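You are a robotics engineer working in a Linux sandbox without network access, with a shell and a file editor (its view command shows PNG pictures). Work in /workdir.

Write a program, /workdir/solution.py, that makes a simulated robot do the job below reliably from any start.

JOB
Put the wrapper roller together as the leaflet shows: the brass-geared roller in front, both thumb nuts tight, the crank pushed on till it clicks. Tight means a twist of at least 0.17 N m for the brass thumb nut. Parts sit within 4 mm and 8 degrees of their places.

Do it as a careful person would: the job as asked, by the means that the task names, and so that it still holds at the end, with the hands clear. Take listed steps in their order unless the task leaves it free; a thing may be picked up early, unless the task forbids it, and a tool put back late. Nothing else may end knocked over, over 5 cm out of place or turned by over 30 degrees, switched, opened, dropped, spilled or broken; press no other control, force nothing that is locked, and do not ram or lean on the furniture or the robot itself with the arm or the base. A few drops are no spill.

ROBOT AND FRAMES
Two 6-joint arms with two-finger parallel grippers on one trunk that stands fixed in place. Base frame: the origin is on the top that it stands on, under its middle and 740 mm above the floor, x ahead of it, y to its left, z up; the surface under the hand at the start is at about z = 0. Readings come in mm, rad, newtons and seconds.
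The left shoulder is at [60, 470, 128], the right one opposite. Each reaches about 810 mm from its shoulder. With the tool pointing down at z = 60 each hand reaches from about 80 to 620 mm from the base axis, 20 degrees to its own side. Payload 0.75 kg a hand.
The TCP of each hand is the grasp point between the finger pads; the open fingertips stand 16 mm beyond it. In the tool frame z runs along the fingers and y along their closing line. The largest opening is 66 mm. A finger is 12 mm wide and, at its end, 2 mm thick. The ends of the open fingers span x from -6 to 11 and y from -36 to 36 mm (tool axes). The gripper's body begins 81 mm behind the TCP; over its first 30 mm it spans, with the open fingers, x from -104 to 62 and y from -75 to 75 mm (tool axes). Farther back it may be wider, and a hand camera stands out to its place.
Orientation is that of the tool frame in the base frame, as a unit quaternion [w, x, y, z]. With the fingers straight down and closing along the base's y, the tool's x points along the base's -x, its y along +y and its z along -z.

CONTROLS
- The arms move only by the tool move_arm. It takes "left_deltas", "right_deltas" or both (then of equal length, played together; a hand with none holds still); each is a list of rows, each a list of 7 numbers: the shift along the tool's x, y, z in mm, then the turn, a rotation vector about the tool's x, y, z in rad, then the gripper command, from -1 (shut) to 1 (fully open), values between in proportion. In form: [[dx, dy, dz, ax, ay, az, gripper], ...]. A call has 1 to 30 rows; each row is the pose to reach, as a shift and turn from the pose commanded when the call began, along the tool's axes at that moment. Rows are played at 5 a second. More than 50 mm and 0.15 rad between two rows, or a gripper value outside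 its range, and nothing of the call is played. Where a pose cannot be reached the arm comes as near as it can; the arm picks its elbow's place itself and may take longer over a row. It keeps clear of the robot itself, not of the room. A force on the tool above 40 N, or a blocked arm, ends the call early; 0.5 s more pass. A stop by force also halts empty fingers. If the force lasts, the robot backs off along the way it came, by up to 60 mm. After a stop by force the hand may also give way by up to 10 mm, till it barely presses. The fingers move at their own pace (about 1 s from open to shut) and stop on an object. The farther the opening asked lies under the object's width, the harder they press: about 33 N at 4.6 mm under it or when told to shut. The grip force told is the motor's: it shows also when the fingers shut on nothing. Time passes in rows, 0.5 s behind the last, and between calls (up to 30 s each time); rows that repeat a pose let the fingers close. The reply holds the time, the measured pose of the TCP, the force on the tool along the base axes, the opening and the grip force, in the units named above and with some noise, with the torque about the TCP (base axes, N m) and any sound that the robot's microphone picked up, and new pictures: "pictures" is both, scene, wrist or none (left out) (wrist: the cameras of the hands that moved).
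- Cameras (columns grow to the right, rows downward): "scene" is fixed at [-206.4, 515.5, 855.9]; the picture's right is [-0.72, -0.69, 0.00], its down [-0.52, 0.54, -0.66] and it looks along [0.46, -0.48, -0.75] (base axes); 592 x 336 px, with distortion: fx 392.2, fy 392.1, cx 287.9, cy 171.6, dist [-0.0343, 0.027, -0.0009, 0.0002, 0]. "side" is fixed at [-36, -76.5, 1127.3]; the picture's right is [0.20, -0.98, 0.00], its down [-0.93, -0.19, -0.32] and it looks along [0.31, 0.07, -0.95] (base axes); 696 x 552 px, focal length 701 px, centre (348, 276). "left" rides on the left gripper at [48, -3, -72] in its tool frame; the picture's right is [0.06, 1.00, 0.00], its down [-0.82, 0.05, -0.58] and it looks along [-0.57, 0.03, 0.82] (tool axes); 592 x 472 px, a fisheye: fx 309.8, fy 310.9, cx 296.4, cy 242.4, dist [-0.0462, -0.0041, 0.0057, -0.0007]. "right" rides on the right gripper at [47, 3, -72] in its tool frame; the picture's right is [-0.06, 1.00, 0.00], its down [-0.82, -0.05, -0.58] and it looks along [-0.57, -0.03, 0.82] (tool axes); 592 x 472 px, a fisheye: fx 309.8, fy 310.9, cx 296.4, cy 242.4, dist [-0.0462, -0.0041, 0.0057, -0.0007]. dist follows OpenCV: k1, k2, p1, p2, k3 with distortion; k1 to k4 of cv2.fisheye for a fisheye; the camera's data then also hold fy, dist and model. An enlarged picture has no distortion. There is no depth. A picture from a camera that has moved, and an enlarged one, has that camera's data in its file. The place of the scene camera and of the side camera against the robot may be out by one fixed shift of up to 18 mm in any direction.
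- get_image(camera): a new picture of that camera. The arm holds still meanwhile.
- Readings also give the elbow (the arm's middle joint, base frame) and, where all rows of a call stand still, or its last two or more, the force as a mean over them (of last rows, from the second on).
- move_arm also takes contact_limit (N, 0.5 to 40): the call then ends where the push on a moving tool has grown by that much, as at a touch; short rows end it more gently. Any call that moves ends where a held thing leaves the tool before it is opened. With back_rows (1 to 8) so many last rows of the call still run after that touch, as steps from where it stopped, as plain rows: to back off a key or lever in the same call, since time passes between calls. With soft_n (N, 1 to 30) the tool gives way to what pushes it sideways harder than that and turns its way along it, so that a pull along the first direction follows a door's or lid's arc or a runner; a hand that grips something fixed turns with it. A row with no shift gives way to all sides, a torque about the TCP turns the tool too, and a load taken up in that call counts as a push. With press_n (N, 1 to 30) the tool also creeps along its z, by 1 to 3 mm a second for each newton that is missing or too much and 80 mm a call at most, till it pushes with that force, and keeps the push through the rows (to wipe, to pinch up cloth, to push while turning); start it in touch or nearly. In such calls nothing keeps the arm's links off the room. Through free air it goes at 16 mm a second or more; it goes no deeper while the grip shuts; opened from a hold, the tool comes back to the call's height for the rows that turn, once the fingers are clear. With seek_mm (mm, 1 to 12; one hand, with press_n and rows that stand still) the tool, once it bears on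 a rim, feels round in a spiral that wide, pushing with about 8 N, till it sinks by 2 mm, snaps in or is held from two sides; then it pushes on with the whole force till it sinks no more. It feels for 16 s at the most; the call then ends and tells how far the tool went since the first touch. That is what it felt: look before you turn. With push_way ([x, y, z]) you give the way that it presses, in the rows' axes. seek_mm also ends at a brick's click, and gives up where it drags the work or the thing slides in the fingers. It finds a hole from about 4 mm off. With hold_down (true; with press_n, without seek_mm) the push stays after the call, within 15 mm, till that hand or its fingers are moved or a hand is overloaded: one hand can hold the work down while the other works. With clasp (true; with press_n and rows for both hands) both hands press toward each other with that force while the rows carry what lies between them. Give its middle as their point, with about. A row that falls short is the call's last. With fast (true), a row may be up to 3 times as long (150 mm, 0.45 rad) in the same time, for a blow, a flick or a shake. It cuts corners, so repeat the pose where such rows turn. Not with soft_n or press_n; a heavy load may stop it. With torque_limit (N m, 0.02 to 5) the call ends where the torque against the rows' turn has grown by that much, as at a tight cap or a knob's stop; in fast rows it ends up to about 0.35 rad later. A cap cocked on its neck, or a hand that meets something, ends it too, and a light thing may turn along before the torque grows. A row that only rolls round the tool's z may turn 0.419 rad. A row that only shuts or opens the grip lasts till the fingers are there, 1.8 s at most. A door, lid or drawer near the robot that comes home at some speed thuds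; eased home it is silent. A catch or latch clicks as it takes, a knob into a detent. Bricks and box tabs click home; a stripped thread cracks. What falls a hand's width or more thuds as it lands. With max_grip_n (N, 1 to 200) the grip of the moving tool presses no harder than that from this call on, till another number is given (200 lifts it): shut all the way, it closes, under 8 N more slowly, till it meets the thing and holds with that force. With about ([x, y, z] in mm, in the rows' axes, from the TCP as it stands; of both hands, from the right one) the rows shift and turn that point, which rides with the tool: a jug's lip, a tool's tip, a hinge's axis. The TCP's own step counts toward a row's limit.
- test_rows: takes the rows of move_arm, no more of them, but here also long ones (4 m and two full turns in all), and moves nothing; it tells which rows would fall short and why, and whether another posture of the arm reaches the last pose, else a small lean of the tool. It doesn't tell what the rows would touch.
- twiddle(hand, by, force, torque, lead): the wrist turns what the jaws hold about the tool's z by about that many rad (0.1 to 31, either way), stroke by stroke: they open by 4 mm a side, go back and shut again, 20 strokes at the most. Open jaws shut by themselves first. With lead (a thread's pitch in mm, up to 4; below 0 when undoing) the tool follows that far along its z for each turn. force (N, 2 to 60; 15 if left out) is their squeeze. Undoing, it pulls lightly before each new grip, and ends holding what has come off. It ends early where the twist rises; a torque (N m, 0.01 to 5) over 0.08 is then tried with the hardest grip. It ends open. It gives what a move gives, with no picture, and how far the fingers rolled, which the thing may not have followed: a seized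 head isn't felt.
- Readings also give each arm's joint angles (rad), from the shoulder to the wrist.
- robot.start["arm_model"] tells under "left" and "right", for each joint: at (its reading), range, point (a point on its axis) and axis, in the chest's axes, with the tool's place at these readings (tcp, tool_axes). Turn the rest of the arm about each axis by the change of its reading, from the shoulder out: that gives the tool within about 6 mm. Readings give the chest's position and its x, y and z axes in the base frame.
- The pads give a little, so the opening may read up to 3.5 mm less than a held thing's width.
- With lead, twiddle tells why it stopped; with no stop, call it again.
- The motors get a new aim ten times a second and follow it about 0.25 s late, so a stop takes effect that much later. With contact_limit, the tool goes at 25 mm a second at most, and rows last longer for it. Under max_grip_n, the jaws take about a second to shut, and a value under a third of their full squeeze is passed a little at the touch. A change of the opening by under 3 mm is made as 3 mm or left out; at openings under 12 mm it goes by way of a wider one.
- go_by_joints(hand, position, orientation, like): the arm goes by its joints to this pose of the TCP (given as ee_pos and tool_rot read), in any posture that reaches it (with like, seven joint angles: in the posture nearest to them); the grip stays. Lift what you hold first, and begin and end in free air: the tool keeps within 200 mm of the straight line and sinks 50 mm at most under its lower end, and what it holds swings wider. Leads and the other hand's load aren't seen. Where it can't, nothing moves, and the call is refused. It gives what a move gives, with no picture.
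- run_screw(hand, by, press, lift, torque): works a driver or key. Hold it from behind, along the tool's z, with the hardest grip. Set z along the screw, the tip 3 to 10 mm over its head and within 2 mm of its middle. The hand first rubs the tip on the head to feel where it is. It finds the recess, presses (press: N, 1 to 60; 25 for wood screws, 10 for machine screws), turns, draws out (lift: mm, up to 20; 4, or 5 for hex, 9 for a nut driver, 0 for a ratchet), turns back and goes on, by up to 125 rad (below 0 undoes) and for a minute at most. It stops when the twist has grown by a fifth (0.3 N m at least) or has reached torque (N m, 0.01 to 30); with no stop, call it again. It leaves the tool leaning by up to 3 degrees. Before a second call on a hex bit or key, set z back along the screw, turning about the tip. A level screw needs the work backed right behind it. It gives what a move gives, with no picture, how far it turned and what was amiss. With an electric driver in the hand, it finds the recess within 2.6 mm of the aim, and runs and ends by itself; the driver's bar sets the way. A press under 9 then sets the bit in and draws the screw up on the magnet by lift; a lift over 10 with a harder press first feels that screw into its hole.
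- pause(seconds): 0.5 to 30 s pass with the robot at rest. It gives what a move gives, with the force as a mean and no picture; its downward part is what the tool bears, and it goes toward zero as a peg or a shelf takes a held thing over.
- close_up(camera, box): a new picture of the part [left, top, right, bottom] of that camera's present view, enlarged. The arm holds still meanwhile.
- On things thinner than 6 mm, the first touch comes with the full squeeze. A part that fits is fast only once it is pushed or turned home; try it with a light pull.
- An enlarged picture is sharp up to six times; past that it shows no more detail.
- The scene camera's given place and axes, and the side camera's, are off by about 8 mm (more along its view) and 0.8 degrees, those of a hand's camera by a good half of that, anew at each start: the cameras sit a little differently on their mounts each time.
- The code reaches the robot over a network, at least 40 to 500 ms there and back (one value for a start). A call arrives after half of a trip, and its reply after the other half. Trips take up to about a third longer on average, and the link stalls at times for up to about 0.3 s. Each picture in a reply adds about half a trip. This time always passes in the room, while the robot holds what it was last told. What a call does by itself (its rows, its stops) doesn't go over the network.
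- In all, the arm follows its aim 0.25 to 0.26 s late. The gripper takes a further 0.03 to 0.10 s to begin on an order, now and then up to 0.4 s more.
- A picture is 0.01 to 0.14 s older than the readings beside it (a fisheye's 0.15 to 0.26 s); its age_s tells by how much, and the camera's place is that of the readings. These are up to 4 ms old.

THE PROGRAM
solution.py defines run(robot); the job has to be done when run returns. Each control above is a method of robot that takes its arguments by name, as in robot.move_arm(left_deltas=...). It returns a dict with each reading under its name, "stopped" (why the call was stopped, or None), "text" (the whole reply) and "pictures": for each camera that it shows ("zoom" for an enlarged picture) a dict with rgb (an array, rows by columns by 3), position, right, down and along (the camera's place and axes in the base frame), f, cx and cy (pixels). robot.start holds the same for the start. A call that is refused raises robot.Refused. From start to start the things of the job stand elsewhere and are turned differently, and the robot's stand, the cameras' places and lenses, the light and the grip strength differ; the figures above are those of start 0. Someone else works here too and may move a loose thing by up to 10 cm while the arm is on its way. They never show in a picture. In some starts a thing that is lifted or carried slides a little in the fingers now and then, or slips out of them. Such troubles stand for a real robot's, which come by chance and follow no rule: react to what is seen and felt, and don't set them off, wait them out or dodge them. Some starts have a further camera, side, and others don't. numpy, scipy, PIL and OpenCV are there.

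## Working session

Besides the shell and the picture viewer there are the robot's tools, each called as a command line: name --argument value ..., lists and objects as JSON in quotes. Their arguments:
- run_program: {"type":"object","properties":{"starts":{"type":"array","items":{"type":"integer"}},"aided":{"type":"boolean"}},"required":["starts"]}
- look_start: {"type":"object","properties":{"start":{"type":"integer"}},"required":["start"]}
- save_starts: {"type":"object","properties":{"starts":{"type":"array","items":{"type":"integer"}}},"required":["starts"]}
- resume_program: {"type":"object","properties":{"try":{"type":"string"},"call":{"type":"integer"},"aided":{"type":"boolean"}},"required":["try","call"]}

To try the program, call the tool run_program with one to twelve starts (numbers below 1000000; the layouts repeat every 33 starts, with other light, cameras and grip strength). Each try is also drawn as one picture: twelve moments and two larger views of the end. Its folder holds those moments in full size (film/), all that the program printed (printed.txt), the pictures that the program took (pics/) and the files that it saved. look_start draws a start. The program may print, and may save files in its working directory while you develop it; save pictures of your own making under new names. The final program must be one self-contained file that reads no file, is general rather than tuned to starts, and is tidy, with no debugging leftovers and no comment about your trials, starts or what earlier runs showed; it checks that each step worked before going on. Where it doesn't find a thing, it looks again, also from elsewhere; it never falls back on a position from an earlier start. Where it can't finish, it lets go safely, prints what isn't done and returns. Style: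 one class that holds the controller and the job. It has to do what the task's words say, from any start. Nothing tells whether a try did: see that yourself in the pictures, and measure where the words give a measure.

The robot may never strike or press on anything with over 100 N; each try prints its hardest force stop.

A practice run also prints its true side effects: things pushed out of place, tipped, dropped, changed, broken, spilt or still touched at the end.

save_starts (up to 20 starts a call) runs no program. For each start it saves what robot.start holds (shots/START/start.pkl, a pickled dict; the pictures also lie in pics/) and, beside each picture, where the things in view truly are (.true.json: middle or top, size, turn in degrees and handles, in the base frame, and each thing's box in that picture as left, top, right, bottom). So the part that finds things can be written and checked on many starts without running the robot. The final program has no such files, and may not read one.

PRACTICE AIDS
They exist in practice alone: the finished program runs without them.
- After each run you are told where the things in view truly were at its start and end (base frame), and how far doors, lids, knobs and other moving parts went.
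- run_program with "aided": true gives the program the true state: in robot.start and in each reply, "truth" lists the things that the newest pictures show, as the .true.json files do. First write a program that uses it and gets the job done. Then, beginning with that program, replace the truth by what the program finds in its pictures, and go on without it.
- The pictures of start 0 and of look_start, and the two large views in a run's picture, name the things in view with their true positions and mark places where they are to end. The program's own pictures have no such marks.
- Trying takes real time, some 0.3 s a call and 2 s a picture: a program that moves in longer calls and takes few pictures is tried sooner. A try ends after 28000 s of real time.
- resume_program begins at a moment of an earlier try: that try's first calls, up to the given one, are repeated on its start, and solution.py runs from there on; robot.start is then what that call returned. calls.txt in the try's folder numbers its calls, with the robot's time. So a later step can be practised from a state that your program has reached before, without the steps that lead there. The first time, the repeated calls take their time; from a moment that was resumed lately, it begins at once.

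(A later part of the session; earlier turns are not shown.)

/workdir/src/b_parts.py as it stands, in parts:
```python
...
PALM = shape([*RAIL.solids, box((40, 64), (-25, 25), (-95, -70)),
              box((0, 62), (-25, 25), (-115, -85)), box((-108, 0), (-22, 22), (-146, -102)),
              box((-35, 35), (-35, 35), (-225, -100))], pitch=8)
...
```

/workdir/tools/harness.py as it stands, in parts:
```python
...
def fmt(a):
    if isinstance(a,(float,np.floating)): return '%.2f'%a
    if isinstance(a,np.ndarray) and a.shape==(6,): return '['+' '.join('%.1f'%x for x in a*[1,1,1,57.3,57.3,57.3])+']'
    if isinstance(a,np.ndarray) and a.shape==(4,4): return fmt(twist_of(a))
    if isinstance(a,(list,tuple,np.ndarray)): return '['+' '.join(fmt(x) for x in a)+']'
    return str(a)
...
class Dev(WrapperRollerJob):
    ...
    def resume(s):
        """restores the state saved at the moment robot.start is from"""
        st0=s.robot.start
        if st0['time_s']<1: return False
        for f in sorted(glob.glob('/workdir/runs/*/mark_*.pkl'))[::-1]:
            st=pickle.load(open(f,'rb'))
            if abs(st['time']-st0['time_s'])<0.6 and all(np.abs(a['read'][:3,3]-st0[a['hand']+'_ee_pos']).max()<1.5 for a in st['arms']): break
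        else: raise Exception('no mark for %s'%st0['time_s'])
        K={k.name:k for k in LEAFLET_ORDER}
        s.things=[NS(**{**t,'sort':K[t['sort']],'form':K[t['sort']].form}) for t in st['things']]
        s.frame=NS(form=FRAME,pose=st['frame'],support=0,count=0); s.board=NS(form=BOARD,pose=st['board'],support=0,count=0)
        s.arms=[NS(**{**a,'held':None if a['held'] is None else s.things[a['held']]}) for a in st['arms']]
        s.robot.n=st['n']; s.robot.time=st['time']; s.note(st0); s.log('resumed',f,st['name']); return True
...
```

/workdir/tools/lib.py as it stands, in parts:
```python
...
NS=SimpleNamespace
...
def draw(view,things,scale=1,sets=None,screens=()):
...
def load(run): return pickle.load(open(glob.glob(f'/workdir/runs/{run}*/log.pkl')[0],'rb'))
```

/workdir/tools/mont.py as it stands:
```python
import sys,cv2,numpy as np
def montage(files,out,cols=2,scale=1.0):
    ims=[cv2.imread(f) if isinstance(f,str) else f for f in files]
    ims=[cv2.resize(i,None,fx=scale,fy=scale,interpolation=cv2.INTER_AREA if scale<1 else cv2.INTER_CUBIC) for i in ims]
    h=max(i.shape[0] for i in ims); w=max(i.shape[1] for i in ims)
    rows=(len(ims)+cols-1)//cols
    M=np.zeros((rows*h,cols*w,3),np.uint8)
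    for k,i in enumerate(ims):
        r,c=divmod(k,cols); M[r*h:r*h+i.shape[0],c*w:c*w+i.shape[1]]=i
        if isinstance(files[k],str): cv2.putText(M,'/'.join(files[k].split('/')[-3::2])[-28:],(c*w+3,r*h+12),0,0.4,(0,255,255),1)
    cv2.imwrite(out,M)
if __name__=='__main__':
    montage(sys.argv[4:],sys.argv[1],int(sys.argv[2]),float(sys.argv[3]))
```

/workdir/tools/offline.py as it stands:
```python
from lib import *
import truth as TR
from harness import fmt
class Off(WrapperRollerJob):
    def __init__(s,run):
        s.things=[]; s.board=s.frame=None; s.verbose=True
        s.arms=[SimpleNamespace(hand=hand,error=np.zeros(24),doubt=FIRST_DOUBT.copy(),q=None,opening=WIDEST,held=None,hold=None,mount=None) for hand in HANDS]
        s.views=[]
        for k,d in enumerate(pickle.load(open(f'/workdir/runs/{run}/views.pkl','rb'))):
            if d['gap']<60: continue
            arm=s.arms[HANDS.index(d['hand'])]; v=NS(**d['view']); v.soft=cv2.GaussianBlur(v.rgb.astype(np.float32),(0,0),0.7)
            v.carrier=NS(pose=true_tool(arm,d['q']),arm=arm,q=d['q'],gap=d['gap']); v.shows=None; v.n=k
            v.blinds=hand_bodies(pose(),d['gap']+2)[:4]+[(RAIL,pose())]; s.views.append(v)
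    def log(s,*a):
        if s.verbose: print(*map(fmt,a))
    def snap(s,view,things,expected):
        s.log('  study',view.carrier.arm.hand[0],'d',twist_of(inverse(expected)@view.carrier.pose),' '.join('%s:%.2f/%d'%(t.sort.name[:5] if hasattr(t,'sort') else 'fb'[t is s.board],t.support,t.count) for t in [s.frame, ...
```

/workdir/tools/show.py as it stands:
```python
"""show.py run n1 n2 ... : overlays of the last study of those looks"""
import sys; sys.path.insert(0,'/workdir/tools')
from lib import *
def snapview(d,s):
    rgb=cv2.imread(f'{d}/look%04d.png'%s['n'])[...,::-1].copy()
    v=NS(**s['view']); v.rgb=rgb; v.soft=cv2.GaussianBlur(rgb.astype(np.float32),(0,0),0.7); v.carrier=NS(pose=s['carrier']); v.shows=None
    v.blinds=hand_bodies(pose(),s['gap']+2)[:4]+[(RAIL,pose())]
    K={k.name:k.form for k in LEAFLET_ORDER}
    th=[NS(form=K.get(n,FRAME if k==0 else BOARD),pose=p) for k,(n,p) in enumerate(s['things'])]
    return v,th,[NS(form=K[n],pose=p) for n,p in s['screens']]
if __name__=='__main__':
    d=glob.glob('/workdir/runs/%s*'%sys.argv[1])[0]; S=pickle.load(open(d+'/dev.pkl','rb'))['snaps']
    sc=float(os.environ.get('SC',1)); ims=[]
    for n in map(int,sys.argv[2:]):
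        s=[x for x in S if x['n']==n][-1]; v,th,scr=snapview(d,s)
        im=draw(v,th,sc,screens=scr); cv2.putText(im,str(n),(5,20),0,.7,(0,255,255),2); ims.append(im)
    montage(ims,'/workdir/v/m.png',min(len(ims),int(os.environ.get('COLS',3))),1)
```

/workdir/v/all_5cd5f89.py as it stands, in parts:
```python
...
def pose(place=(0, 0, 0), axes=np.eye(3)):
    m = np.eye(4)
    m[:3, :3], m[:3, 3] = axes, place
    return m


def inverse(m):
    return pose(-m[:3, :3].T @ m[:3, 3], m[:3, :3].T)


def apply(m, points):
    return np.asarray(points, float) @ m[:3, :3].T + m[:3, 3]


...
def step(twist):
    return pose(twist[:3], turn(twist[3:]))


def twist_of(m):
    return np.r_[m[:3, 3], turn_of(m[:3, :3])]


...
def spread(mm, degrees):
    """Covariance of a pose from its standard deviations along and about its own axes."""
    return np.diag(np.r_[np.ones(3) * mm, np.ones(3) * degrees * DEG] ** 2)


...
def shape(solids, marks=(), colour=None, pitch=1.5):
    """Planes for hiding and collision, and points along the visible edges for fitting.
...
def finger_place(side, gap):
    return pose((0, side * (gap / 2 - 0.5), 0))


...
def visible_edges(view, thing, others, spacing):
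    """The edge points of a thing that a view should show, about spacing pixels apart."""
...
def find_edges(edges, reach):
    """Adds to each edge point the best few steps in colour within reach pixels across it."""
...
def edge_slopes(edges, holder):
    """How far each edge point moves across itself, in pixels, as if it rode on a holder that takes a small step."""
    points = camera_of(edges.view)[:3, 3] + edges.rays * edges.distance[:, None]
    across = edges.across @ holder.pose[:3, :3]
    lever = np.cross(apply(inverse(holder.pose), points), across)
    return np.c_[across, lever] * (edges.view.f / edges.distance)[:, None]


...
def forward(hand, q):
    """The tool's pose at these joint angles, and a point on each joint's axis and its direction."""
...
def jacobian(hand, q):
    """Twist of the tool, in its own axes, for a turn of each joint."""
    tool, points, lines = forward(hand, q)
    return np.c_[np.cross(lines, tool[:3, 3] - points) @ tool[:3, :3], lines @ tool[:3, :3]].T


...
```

View /workdir/v/m1.png

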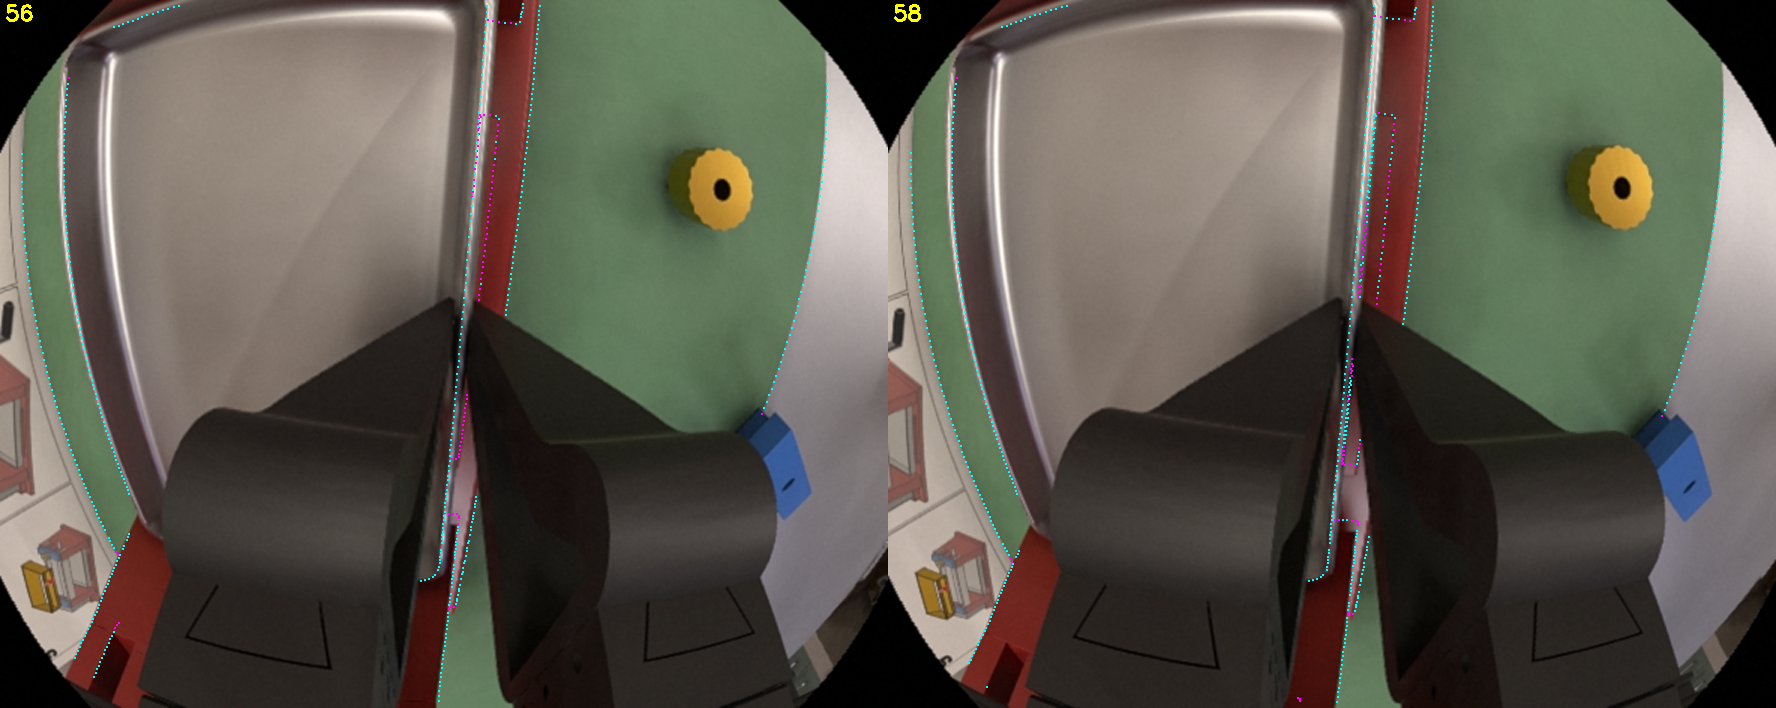

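View /workdir/runs/018_start5/film/11_101s.png

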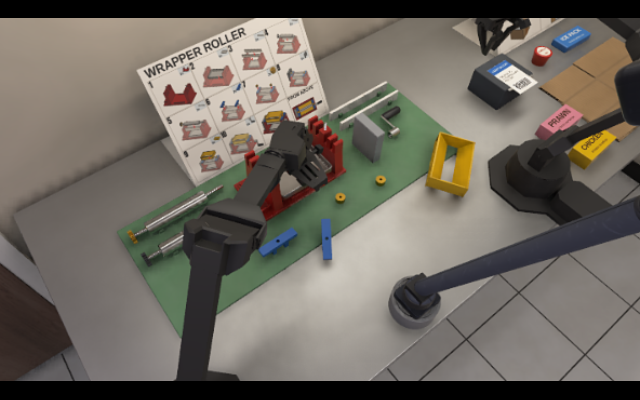

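```bash
cd /workdir; cat > /tmp/t7.py <<'E'
import sys; sys.path.insert(0,'/workdir/tools')
from lib import *
from harness import fmt
D=pickle.load(open('runs/018_start5/dev.pkl','rb'))
for t in D['traces'][-9:]: print(t['n'],((t['q']-t['cmd'])*1000).round(1),((t['q']-t['goal'])*1000).round(1),t['ways'],t['force'])
q=t['q']; print(q); print(jacobian('left',q)[:3].T@forward('left',q)[0][2,:3])
E
python3 /tmp/t7.py; tail -5 runs/018_start5/calls.txt | cut -c1-600
```

```text
52 [-1.3  7.5  6.9  1.5  0.5  5.1] [-0.  -6.3  6.6  6.5 -5.7  1.1] [ 0.  1.  1.  1. -1. -1.] [0.6, -0.8, 2.0]
53 [-1.9  9.9  1.7  0.   6.9  4.8] [-0.6 -3.9  1.5  5.   0.7  0.8] [ 0.  1.  1.  1. -1. -1.] [0.3, -0.3, 1.7]
54 [-1.9  7.   5.7  1.8  4.   3.4] [-0.6 -6.9  5.4  6.8 -2.2 -0.6] [ 0.  1.  1.  1. -1. -1.] [0.9, -0.4, 1.8]
55 [-2.5 11.2  0.3  0.2  8.5  5. ] [-1.2 -2.7  0.1  5.2  2.2  1. ] [ 0.  1.  1.  1. -1. -1.] [0.3, 0.8, 2.4]
57 [-7.3 10.6  6.6 -2.1 -3.   5. ] [-1.5 -3.2  6.3  2.9 -9.2  1. ] [ 1.  1.  1.  1. -1. -1.] [1.4, -1.4, 1.4]
59 [-7.5 11.7  2.2 -3.8  4.7  3.4] [-0.5  0.4 -3.1 -1.1  5.9 -1.4] [ 1.  1.  1.  1. -1. -1.] [1.1, -1.4, 1.5]
60 [-3.3 12.2 -2.2 -0.1  9.   1.5] [-0.4  0.6 -5.  -1.6  5.4 -2.1] [ 0.  1.  1.  0. -1. -1.] [1.8, -0.6, 5.5]
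61 [-3.2  8.5 -5.8 -0.7 13.5  2.9] [-0.4 -3.1 -8.6 -2.2  9.9 -0.7] [ 0.  1.  1.  0. -1. -1.] [0.2, -2.0, 6.9]
62 [-3.5  2.7 -8.9 -0.4 19.3  4.2] [ -0.7  -8.9 -11.7  -1.9  15.7   0.6] [ 0.  1.  1.  0. -1. -1.] [1.1, -1.7, 13.1]
[0.98 0.71 1.11 0.05 1.17 2.51]
[   0.   -560.65 -320.03    9.23  -29.23   -0.  ]
58 96.9 s get_image
59 98.5 s move_arm
60 99.3 s move_arm
61 100.1 s move_arm
62 100.9 s move_arm
```

```bash
cd /workdir; sed -i 's/box((-108, 0), (-22, 22), (-146, -102))/box((-106, 0), (-24, 24), (-146, -80))/' src/b_parts.py; grep -n "106, 0" src/b_parts.py; python3 tools/plantest.py 0 5 9 19 25 26 12 2>&1
```

```text
54:              box((0, 62), (-25, 25), (-115, -85)), box((-106, 0), (-24, 24), (-146, -80)),
0 [415   0] pan:FAIL | bar:r0.8/30 | bar:r8.9/0 l2.8/90 | idle:l1.8/30d21 | driv:l3.1/33d27 | bloc:l0.2/0 | bloc:r0.7/0 | nut:r0.8/0 | nut:r0.4/0 l0.3/0 | guar:r2.4/0 l2.4/3d12 | hopp:r0.0/40 | cran:r0.4/15 20s
5 [415   0] pan:FAIL | bar:r0.8/30 | bar:r0.9/15 | idle:l1.8/30d21 | driv:l3.1/33d27 | bloc:l0.2/0 | bloc:r0.7/0 | nut:l0.5/0 | nut:r0.8/0 | guar:r2.4/0 l2.4/3d12 | hopp:r0.0/40 | cran:r0.4/15 8s
9 [415   0] pan:FAIL | bar:r1.1/30 | bar:r0.9/15 | idle:l1.8/30d21 | driv:l3.1/33d27 | bloc:l4.9/90d12 | bloc:l5.6/0 r4.6/90d12 | nut:r0.8/0 | nut:r0.4/0 l0.3/0 | guar:r2.4/0 l2.4/3d12 | hopp:r0.0/40 | cran:r0.4/15 18s
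19 [415   0] pan:FAIL | bar:r0.8/30 | bar:r0.9/15 | idle:l1.8/30d21 | driv:l3.1/33d27 | bloc:l3.5/90d12 | bloc:r4.6/90d12 | nut:l0.4/0 | nut:r0.8/0 | guar:r2.4/0 l2.4/3d12 | hopp:r0.0/40 | cran:r0.4/15 9s
25 [415 -50] pan:FAIL | bar:r3.4/90 | bar:r0.5/15 | idle:l2.3/31d21 | driv:l3.3/42d27 | bloc:r1.7/0 | bloc:l0.6/15 | nut:r0.6/0 | nut:r1.9/0 l1.8/6 | guar:r2.4/0 l2.4/3d12 | hopp:r0.0/40 | cran:r0.4/15 15s
26 [415   0] pan:FAIL | bar:r0.8/30 | bar:r0.9/15 | idle:l1.8/30d21 | driv:l3.1/33d27 | bloc:l3.4/90d12 | bloc:r0.7/0 | nut:r0.8/0 | nut:r0.4/0 l0.3/0 | guar:r2.4/0 l2.4/3d12 | hopp:r0.0/40 | cran:r0.4/15 16s
12 [415   0] pan:FAIL | bar:r0.8/30 | bar:r0.9/15 | idle:l1.8/30d21 | driv:l3.1/33d27 | bloc:l0.2/0 | bloc:r1.8/30 | nut:r0.8/0 | nut:r1.6/3 l0.3/0 | guar:r2.4/0 l2.4/3d12 | hopp:r0.0/40 | cran:r0.4/15 15s
```

```bash
cd /workdir; cat > /tmp/t8.py <<'E'
import sys; sys.path.insert(0,'/workdir/tools')
from lib import *
from harness import fmt
from scipy.optimize import least_squares
def grav(hand,q):
    tool,pts,lines=forward(hand,q)
    sh,_,el,wr=pts[:4]
    masses=[(0.8,(sh+el)/2+ (el-sh)*0.15,1),(0.75,el+(wr-el)*0.55,2),(0.95,apply(tool,(-8,0,-120)),5)]
    tau=np.zeros(6)
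    for m,p,last in masses:
        for k in range(last+1): tau[k]+=np.cross(p-pts[k],(0,0,-9.81*m))@lines[k]/1000
    return tau
for run in ('020_start5','020_start12'):
    C=pickle.load(open(f'runs/{run}/cal.pkl','rb'))
    for hand in HANDS:
        D=[d for d in C if d['hand']==hand and d['support']>0.6]
        for mode in ('const','flex','ways','both'):
            def res(p,raw=False):
                out=[]
                for d in D:
                    dq=p[:6].copy()
                    if mode in('flex','both'): dq=dq+p[18:24]*grav(hand,d['q'])
                    if mode in('ways','both'): dq=dq+p[24:30]*d['ways']
                    T=pose(SHOULDER[hand])@step(p[12:18])@pose(-SHOULDER[hand])@forward(hand,d['q']+dq)[0]@step(p[6:12])
                    e=twist_of(inverse(T)@d['T'])
                    if raw: out.append(e); continue
                    L=np.linalg.cholesky(np.linalg.inv(d['cov']+spread(.5,.12))); out.append(L.T@e)
                if raw: return np.array(out)
                return np.r_[np.concatenate(out),p[:6]/0.05,p[6:9]/4,p[9:12]/.02,p[12:15]/10,p[15:18]/.03,p[18:24]/.02,p[24:]/.01]
            r=least_squares(res,np.zeros(30),x_scale=np.r_[[.01]*6,[1]*3,[.01]*3,[1]*3,[.01]*3,[.01]*12]); e=res(r.x,True); p=r.x
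            print(run,hand,len(D),mode,'cost %.0f'%r.cost,'rms',fmt(np.sqrt((e**2).mean(0))),'dq',(p[:6]*57.3).round(1),'tool',fmt(p[6:12]),'foot',fmt(p[12:18]),(p[18:24]*1000).round(1) if mode in('flex','both') else '',(p[24:]*1000).round(1) if mode in('ways','both') else '')
E
python3 /tmp/t8.py
```

```text
020_start5 left 18 const cost 47 rms [0.5 0.5 0.5 0.2 0.2 0.1] dq [-1.   0.4  0.4  3.1 -0.1 -0.5] tool [2.1 -0.5 -5.1 -0.2 0.0 0.1] foot [-0.8 4.3 -2.5 -0.5 -0.5 0.4]  
020_start5 left 18 flex cost 46 rms [0.5 0.5 0.5 0.2 0.1 0.1] dq [-1.   0.3  0.4  3.2 -0.  -0.5] tool [2.1 -0.4 -5.7 -0.2 0.0 0.1] foot [-1.0 4.8 -2.6 -0.2 -0.2 0.4] [-0.  -0.3 -0.7 -6.5 -1.3 -2.2] 
020_start5 left 18 ways cost 45 rms [0.4 0.5 0.5 0.2 0.1 0.1] dq [-1.   0.6  0.3  3.1 -0.1 -0.5] tool [2.1 -0.5 -5.0 -0.2 0.0 0.1] foot [-1.2 4.6 -2.1 -0.6 -0.5 0.4]  [-0.3 -0.1  0.5 -0.3  0.3  0.6]
020_start5 left 18 both cost 42 rms [0.4 0.5 0.5 0.2 0.1 0.1] dq [-1.   0.4  0.4  3.2  0.  -0.5] tool [2.1 -0.5 -5.6 -0.2 0.0 0.1] foot [-1.4 5.1 -2.4 -0.2 -0.2 0.4] [-0.  -0.1 -1.5 -8.6 -0.7 -8.4] [-0.2 -0.1  0.8 -0.6  0.4  0.8]
020_start5 right 18 const cost 45 rms [0.4 0.5 0.4 0.2 0.2 0.1] dq [-0.4 -0.1 -0.5  2.8 -0.4 -2.5] tool [1.5 0.5 -3.3 0.1 0.0 -0.4] foot [0.2 -1.3 -1.9 0.1 0.3 -0.1]  
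020_start5 right 18 flex cost 44 rms [0.4 0.5 0.4 0.2 0.2 0.1] dq [-0.4 -0.3 -0.6  2.9 -0.3 -2.5] tool [1.5 0.4 -3.8 0.1 0.0 -0.4] foot [0.2 -1.5 -2.1 -0.2 0.4 -0.1] [-0.  -0.1  0.4 -5.8 -1.6 -6.5] 
020_start5 right 18 ways cost 43 rms [0.4 0.5 0.4 0.2 0.2 0.1] dq [-0.4 -0.2 -0.4  2.8 -0.3 -2.5] tool [1.4 0.4 -3.2 0.1 0.0 -0.4] foot [0.4 -1.1 -2.0 0.1 0.3 -0.1]  [0.5 0.4 0.3 0.4 0.1 0.6]
020_start5 right 18 both cost 41 rms [0.3 0.5 0.4 0.2 0.2 0.1] dq [-0.4 -0.4 -0.8  2.9 -0.3 -2.5] tool [1.4 0.4 -3.6 0.1 0.0 -0.4] foot [0.4 -1.4 -2.1 -0.2 0.5 -0.1] [  0.   -0.2   1.2  -6.4  -2.1 -11.9] [0.5 0.5 0.4 0.3 0.1 0.9]
020_start12 left 18 const cost 72 rms [0.6 0.7 0.5 0.2 0.2 0.1] dq [ 1.5  0.1 -0.1 -5.8 -1.1  0.4] tool [1.8 -0.1 -4.8 -0.0 0.0 -0.1] foot [0.7 0.6 -2.8 0.1 -0.1 -0.5]  
020_start12 left 18 flex cost 70 rms [0.5 0.7 0.5 0.2 0.2 0.1] dq [ 1.5 -0.2  0.3 -5.8 -1.   0.4] tool [1.8 -0.1 -5.5 0.0 0.0 -0.1] foot [0.8 0.9 -3.2 0.4 0.1 -0.5] [ 0.   0.1 -2.1 -6.  -2.5  2.8] 
020_start12 left 18 ways cost 70 rms [0.5 0.7 0.6 0.2 0.2 0.1] dq [ 1.5  0.2 -0.1 -5.8 -1.1  0.4] tool [1.8 -0.1 -4.9 0.0 0.0 -0.1] foot [0.5 0.7 -2.8 0.0 -0.1 -0.5]  [-0.5  0.3  0.2 -0.4 -0.2  0.3]
020_start12 left 18 both cost 68 rms [0.5 0.7 0.5 0.2 0.2 0.1] dq [ 1.5 -0.   0.1 -5.8 -1.   0.4] tool [1.8 -0.1 -5.5 0.0 0.0 -0.1] foot [0.5 1.1 -3.1 0.4 0.1 -0.5] [-0.   0.  -1.7 -6.9 -2.6 -0.4] [-0.4  0.2  0.4 -0.6 -0.2  0.4]
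020_start12 right 17 const cost 49 rms [0.6 0.6 0.6 0.2 0.1 0.1] dq [-0.6  0.1 -0.1  2.2 -0.8 -2.1] tool [1.7 -0.1 -3.7 -0.2 0.1 -0.3] foot [-0.4 2.1 -1.1 0.1 -0.1 -0.2]  
020_start12 right 17 flex cost 48 rms [0.5 0.7 0.5 0.2 0.2 0.1] dq [-0.6  0.   0.1  2.2 -0.8 -2.1] tool [1.7 -0.1 -3.9 -0.2 0.1 -0.3] foot [-0.5 2.1 -1.4 -0.0 -0.0 -0.2] [ 0.   0.  -0.9 -3.1  1.4  7. ] 
020_start12 right 17 ways cost 42 rms [0.5 0.7 0.5 0.2 0.1 0.1] dq [-0.6 -0.1 -0.1  2.2 -0.8 -2.1] tool [1.5 -0.0 -3.7 -0.2 0.1 -0.3] foot [-0.3 2.2 -1.3 -0.1 0.0 -0.2]  [0.5 0.6 0.9 1.4 0.5 0.8]
020_start12 right 17 both cost 42 rms [0.5 0.6 0.4 0.2 0.1 0.1] dq [-0.6 -0.1 -0.4  2.2 -0.8 -2.2] tool [1.5 -0.1 -3.8 -0.2 0.1 -0.3] foot [-0.3 2.0 -1.4 -0.2 0.0 -0.2] [-0.   0.   1.1 -2.1  1.6 -1.1] [0.5 0.5 1.1 1.3 0.6 0.9]
```

```bash
cd /workdir; cat tools/shapefit.py tools/params.py; grep mount runs/020_start*/log.txt; cat > /tmp/t9.py <<'E'
import sys; sys.path.insert(0,'/workdir/tools')
from lib import *
from harness import fmt
from show import snapview
OFF={('020_start5','left'):[2.1,-.5,-5.1,-.2,0,.1],('020_start5','right'):[1.5,.5,-3.3,.1,0,-.4],('020_start12','left'):[1.8,-.1,-4.8,0,0,-.1],('020_start12','right'):[1.7,-.1,-3.7,-.2,.1,-.3]}
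def views():
    out=[]
    for (run,hand),o in OFF.items():
        d='/workdir/runs/'+run; S=pickle.load(open(d+'/dev.pkl','rb'))['snaps']; st=pickle.load(open(glob.glob(d+'/mark_*.pkl')[0],'rb'))
        s=[x for x in S if x['hand']==hand]
        arm=st['arms'][HANDS.index(hand)]
        ns=sorted(int(os.path.basename(f)[4:8]) for f in glob.glob(d+'/look*.png')); n30=[n for n in ns if n<=st['n']][-2+HANDS.index(hand)]
        for n,gap in ((s[0]['n'],66),(n30,None)):
            v,_,_=snapview(d,{**s[0],'n':n}); v.carrier=NS(pose=pose()); v.mount=step(np.array(o)*[1,1,1,DEG,DEG,DEG])@arm['mount']; v.blinds=[]
            v.gap=gap or arm['gap']; v.old=arm['mount']; out.append(v)
    return out
if __name__=='__main__':
    V=views(); ims=[]
    for v in V[:4]:
        print(v.gap,fmt(v.mount)); 
        im=draw(v,[NS(form=FINGER_ENDS[s],pose=finger_place(s,v.gap)) for s in BOTH],3); ims.append(im[400:1100,200:1600])
    montage(ims,'/workdir/v/m.png',2,.7)
E
python3 /tmp/t9.py
```

```text
from lib import *
def shapefit(build,p,free,cases,colour=None,iters=4,reach=4,sig=3.0,pitch=1.5,spacing=4,verbose=True):
    """cases: list of NS(views, thing(holder with .pose), others(list of things), beliefs). build(p)->solids or (solids,marks)"""
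    p=dict(p); p0=dict(p)
    def mk(p):
        b=build(p); return b if isinstance(b,tuple) else (b,())
    def verts(p):
        s,m=mk(p); return np.vstack(list(s)+[l for l,_ in m])
    for it in range(iters):
        s,m=mk(p); form=shape(s,m,colour=colour,pitch=pitch); V=verts(p)
        dV=np.stack([(verts({**p,k:p[k]+.01})-V)/.01 for k in free],-1)
        a,b,t=form.link; dP=dV[a]*(1-t)[:,None,None]+dV[b]*t[:,None,None]
        n=len(free); H=np.eye(n)/sig**2; g=-np.array([p[k]-p0[k] for k in free])/sig**2; sup=[]
        for c in cases:
            ts=c.thing if isinstance(c.thing,list) else [c.thing]
            for t_ in ts: t_.form=form
            sets=fit(c.views,ts+c.others,c.beliefs,reaches=(reach*2,reach),spacing=spacing); sup.append(ts[0].support)
            sets=fit(c.views,ts+c.others,c.beliefs,reaches=(reach,),spacing=spacing)
            if not sets: continue
            holders=list({id(b.holder):b.holder for b in c.beliefs}.values()); K=6*len(holders); A=np.zeros((K+n,K+n)); r=np.zeros(K+n)
            sl={id(h):slice(6*k,6*k+6) for k,h in enumerate(holders)}
            for bl in c.beliefs:
                seen=bl.holder.pose if bl.base is None else inverse(bl.base.pose)@bl.holder.pose
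                J=np.zeros((6,K+n)); J[:,sl[id(bl.holder)]]=np.eye(6)
                if id(bl.base) in sl: J[:,sl[id(bl.base)]]=-adjoint(inverse(seen))
                A+=J.T@bl.weight@J; r-=J.T@bl.weight@twist_of(inverse(bl.mean)@seen)
            for e in sets:
                Js=np.zeros((len(e.index),n))
                if any(e.thing is t_ for t_ in ts): Js=np.einsum('ni,nik->nk',e.across@e.thing.pose[:3,:3],dP[e.index])*(e.view.f/e.distance)[:,None]
                J=np.c_[e.slope,Js]; w=np.hypot(reach/2*(1-it/iters*.7),e.noise)
                vote=e.weight*np.exp(-.5*(e.offset/w[:,None])**2); vote/=vote.sum(1,keepdims=True)+.15
                f=.25/e.noise**2; A+=(J.T*vote.sum(1)*f)@J; r+=J.T@((vote*e.offset).sum(1)*f)
            S=A[K:,:K]@np.linalg.inv(A[:K,:K]); H+=A[K:,K:]-S@A[:K,K:]; g+=r[K:]-S@r[:K]
        d=np.linalg.solve(H,g); sd=np.sqrt(np.diag(np.linalg.inv(H)))
        for k,x in zip(free,d): p[k]+=x
    if verbose: print('support %.2f'%np.mean(sup),' '.join(f'{k}={p[k]:.2f}({s:.2f})' for k,s in zip(free,sd)))
    s,m=mk(p); form=shape(s,m,colour=colour,pitch=pitch)
    for c in cases:
        for t_ in (c.thing if isinstance(c.thing,list) else [c.thing]): t_.form=form
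    return p
def all_pics(runs):
    for run in runs:
        for e in load(run):
            for k,p in e['reply'].get('pictures',{}).items():
                cam=e['tag'].split(':')[1] if k=='zoom' else k
                yield NS(run=run,tag=e['tag'].split(':')[0],cam=cam,zoom=k=='zoom',p=p,e=e)
from shapefit import *
def bevelled(xs,ys,zs,c):
    e=np.array([c,-c]); xs,ys,zs=map(np.array,(xs,ys,zs))
    return np.vstack([box(xs,ys+e,zs+e),box(xs+e,ys,zs+e),box(xs+e,ys+e,zs)])
def frame(p):
    g=NS(**p); S=[bevelled((-g.bx,g.bx),(g.by0,g.by1),(8,g.base),g.bev)]
    c=g.ch
    for s in (1,-1):
        ys=(s*g.yin,s*g.yout)
        S.append(prism([(-g.wb,g.base),(g.wb,g.base),(g.wm,g.floor),(-g.wm,g.floor)],ys))
        S.append(prism([(-g.a,g.floor),(g.a,g.floor),(g.a,g.top-g.cz),(g.a-c,g.top),(c-g.a,g.top),(-g.a,g.top-g.cz)],ys))
        for t in (1,-1):
            for x0,x1 in ((g.b,g.c),(g.d,g.wm)):
                S.append(prism([(t*x0,g.floor),(t*x1,g.floor),(t*x1,g.top-g.cz),(t*(x1-c),g.top),(t*(x0+c),g.top),(t*x0,g.top-g.cz)],ys))
            S.append(box((t*g.a,t*g.b),ys,(g.floor,g.floor2)))
        S.append(box((s*g.r0,s*g.r1),(-g.rl,g.rl),(g.base,g.rz)))
        S.append(box((s*g.p0,s*g.p1),(g.yout,g.py),(g.base,g.pz)))
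    S.append(box((-g.p2,g.p2),(g.q0,g.q1),(g.base,g.pz2)))
    return S
FR=dict(bev=1,bx=65,by0=-110,by1=138,base=18,yin=78,yout=102,wb=60,wm=52,floor=88,floor2=91,top=121,ch=1.7,cz=3.2,a=10.2,b=21,c=33.5,d=42.6,r0=52,r1=56.4,rl=50,rz=23,p0=43.2,p1=47.8,py=132,pz=31,pz2=34,p2=49,q0=129,q1=134)
BOARD=shape([box((-185,125),(-420,420),(0,8))],colour='green',pitch=3)

def start_pics(cams=('side',),rng=range(42)):
    from truth import things
    for s in rng:
        d=pickle.load(open(f'/workdir/shots/{s}/start.pkl','rb')); th=things(s)
        o=np.array([t for t in th if t['name']=='red roller frame'][0]['centre'])-[0,14,77]
        for c in cams: yield NS(s=s,cam=c,p=d['pictures'][c],o=o,th=th,d=d)
def finger(p):
    g=NS(**p)
    return [np.vstack([box((g.xt0,g.xt1),(g.yi0,g.yi0+g.th),(16,)),box((g.xb0,g.xb1),(g.yi1,g.yo1),(-36,))])]
FI=dict(xt0=-4,xt1=7,yi0=0,th=2,xb0=-19,xb1=20,yi1=5,yo1=26)
def finger_rest():
    return [barrel(1,[(4.5,13),(27,13)],(16,0,-47),12),np.vstack([box((-20,20),(4.5,27),(-35.9,)),box((-28,20),(6,28),(-60,)),box((-20,20),(7,28),(-76,))])]
def mirror(S): return [s*[1,-1,1] for s in S]
runs/020_start12/log.txt:  32   42 mount left [2.4 0.7 -3.9 -0.1 -0.0 0.1] [0.92 0.95 0.91 0.89 0.91 0.95 0.91 0.94 0.56 0.56]
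runs/020_start12/log.txt:  35   45 mount right [-3.8 -1.8 -0.4 -0.2 -0.1 0.1] [0.96 0.93 0.88 0.93 0.96 0.93 0.95 0.91 0.48 0.57]
runs/020_start5/log.txt:  32   42 mount left [-3.1 -4.7 -2.8 0.3 -0.2 -0.5] [0.96 0.92 0.96 0.81 0.96 0.92 0.95 0.92 0.54 0.48]
runs/020_start5/log.txt:  35   44 mount right [1.4 1.2 10.0 0.0 0.0 0.0] [0.95 0.95 0.95 0.97 0.95 0.97 0.92 0.95 0.55 0.56]
66 [54.5 -6.3 -76.3 -27.8 -26.4 83.4]
30.0 [54.5 -6.3 -76.3 -27.8 -26.4 83.4]
66 [42.1 4.6 -66.8 -26.9 -28.4 89.8]
30.0 [42.1 4.6 -66.8 -26.9 -28.4 89.8]
```

View /workdir/v/m.png

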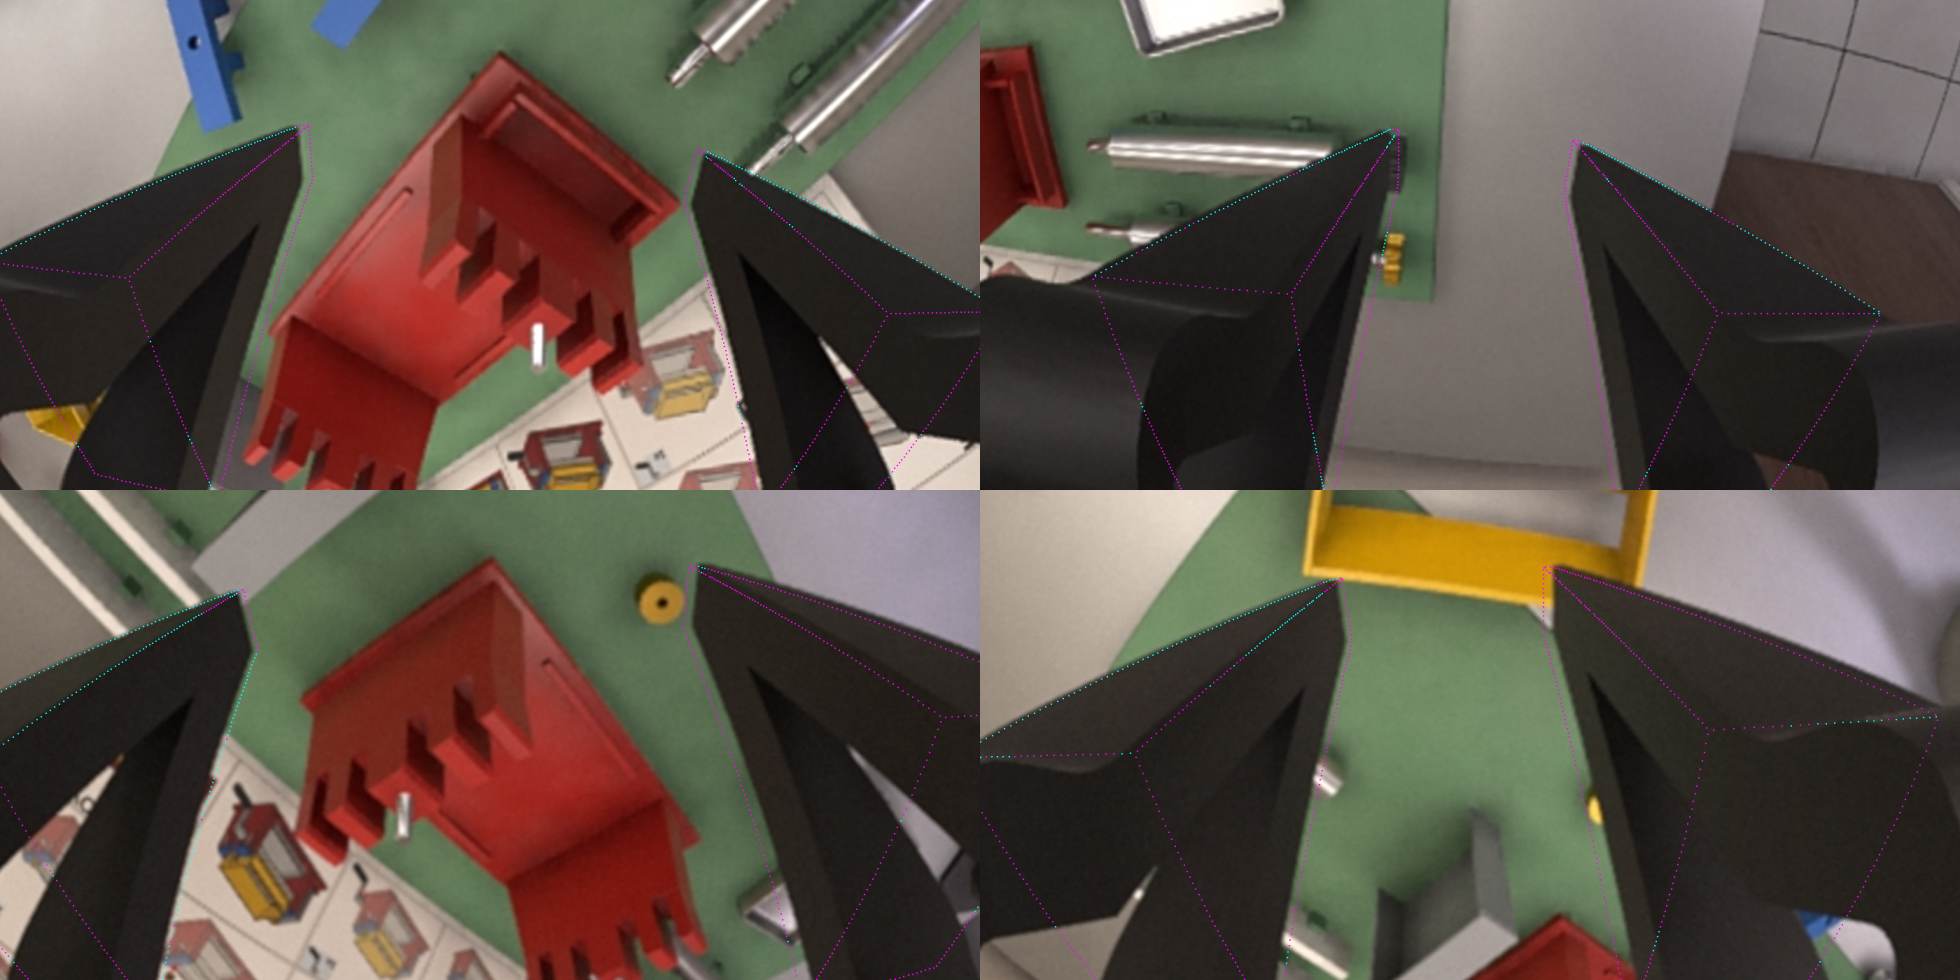

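```bash
cd /workdir; cat > /tmp/t10.py <<'E'
import sys; sys.path.insert(0,'/workdir/tools'); sys.path.insert(0,'/tmp')
from t9 import *
V=views()
def solid(p,side,gap):
    g=NS(**p); y=gap/2*g.k
    return np.vstack([box((g.xt0,g.xt1),(g.yi0+y,g.yi0+g.th+y),(g.zt,)),box((g.xb0,g.xb1),(g.yi1+y,g.yo1+y),(-36,))])*(1,side,1)
p=dict(xt0=-1.3,xt1=8.7,yi0=-.3,th=1.2,xb0=-19.1,xb1=18.85,yi1=4.5,yo1=24,zt=16,k=1); p0=dict(p)
for free in (['xt0','xt1','yi0','th','xb0','xb1','yi1','yo1'],['xt0','xt1','yi0','th','xb0','xb1','yi1','yo1','zt','k']):
  cams=[NS(pose=V[2*k].mount,mean=V[2*k].mount) for k in range(4)]
  for it,reach in enumerate((10,8,6,5,4,3,3,3)):
    n=len(free); N=n+24; A=np.zeros((N,N)); r=np.zeros(N); sup=[]
    A[:n,:n]=np.eye(n)/9; r[:n]=-np.array([p[k]-p0[k] for k in free])/9
    for k,c in enumerate(cams):
        W=np.linalg.inv(spread(.7,.2)); sl=slice(n+6*k,n+6*k+6); A[sl,sl]+=W; r[sl]-=W@twist_of(inverse(c.mean)@c.pose)
    for i,v0 in enumerate(V):
        c=cams[i//2]; v=NS(**{**vars(v0),'carrier':c,'mount':pose()}); v.blinds=[(FINGER_ROOTS[s],inverse(c.pose)@finger_place(s,v.gap+2)) for s in BOTH]
        for side in BOTH:
            P=solid(p,side,v.gap); form=shape([P],colour='dark',pitch=.7); t=NS(form=form,pose=pose())
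            dV=np.stack([(solid({**p,k:p[k]+.01},side,v.gap)-P)/.01 for k in free],-1); a,b,sh=form.link; dP=dV[a]*(1-sh)[:,None,None]+dV[b]*sh[:,None,None]
            e=visible_edges(v,t,[],3); find_edges(e,reach)
            J=np.zeros((len(e.index),N)); J[:,:n]=np.einsum('ni,nik->nk',e.across,dP[e.index])*(v.f/e.distance)[:,None]; J[:,n+6*(i//2):n+6*(i//2)+6]=-edge_slopes(e,c)
            vote=e.weight*np.exp(-.5*(e.offset/(reach/2))**2)*e.free[:,None]; vote/=vote.sum(1,keepdims=True)+.15
            A+=(J.T*vote.sum(1))@J*.25; r+=J.T@(vote*e.offset).sum(1)*.25
            sup.append(np.mean(np.max((np.abs(e.offset)<1)*(e.weight>.2),1)[e.free]))
    d=np.linalg.solve(A,r); sd=np.sqrt(np.diag(np.linalg.inv(A)))
    for k,x in zip(free,d): p[k]+=x
    for k,c in enumerate(cams): c.pose=c.pose@step(d[n+6*k:n+6*k+6])
  print(' '.join(f'{k}={p[k]:.3f}({s:.2f})' for k,s in zip(free,sd))); print(np.round(sup,2)); print([fmt(inverse(c.mean)@c.pose) for c in cams])
E
python3 /tmp/t10.py
```

```text
xt0=-1.385(0.44) xt1=8.589(0.41) yi0=0.075(0.08) th=1.712(0.41) xb0=-19.498(0.50) xb1=18.976(0.45) yi1=5.054(0.14) yo1=24.719(0.83)
[0.99 1.   0.94 0.89 1.   0.98 0.94 0.97 0.99 1.   0.99 0.99 1.   1.   0.96 1.  ]
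['[0.1 -0.5 0.9 0.1 0.1 -0.2]', '[-0.1 0.2 -0.2 -0.0 -0.2 0.3]', '[0.0 -0.4 0.6 0.1 0.0 0.1]', '[0.1 -0.1 -0.1 -0.0 -0.1 0.0]']
xt0=-1.526(1.02) xt1=8.485(0.84) yi0=-0.038(0.11) th=1.817(0.41) xb0=-20.018(1.60) xb1=18.696(0.60) yi1=5.126(0.22) yo1=24.982(1.13) zt=15.725(1.76) k=1.007(0.02)
[0.99 1.   0.94 0.88 1.   0.98 0.95 0.98 0.99 1.   0.99 0.98 1.   1.   0.96 1.  ]
['[0.0 -0.3 0.6 0.0 0.1 -0.1]', '[-0.0 0.4 -0.5 -0.0 -0.2 0.3]', '[0.0 -0.2 0.2 0.0 0.0 0.1]', '[0.1 0.1 -0.4 -0.0 -0.1 0.1]']
```

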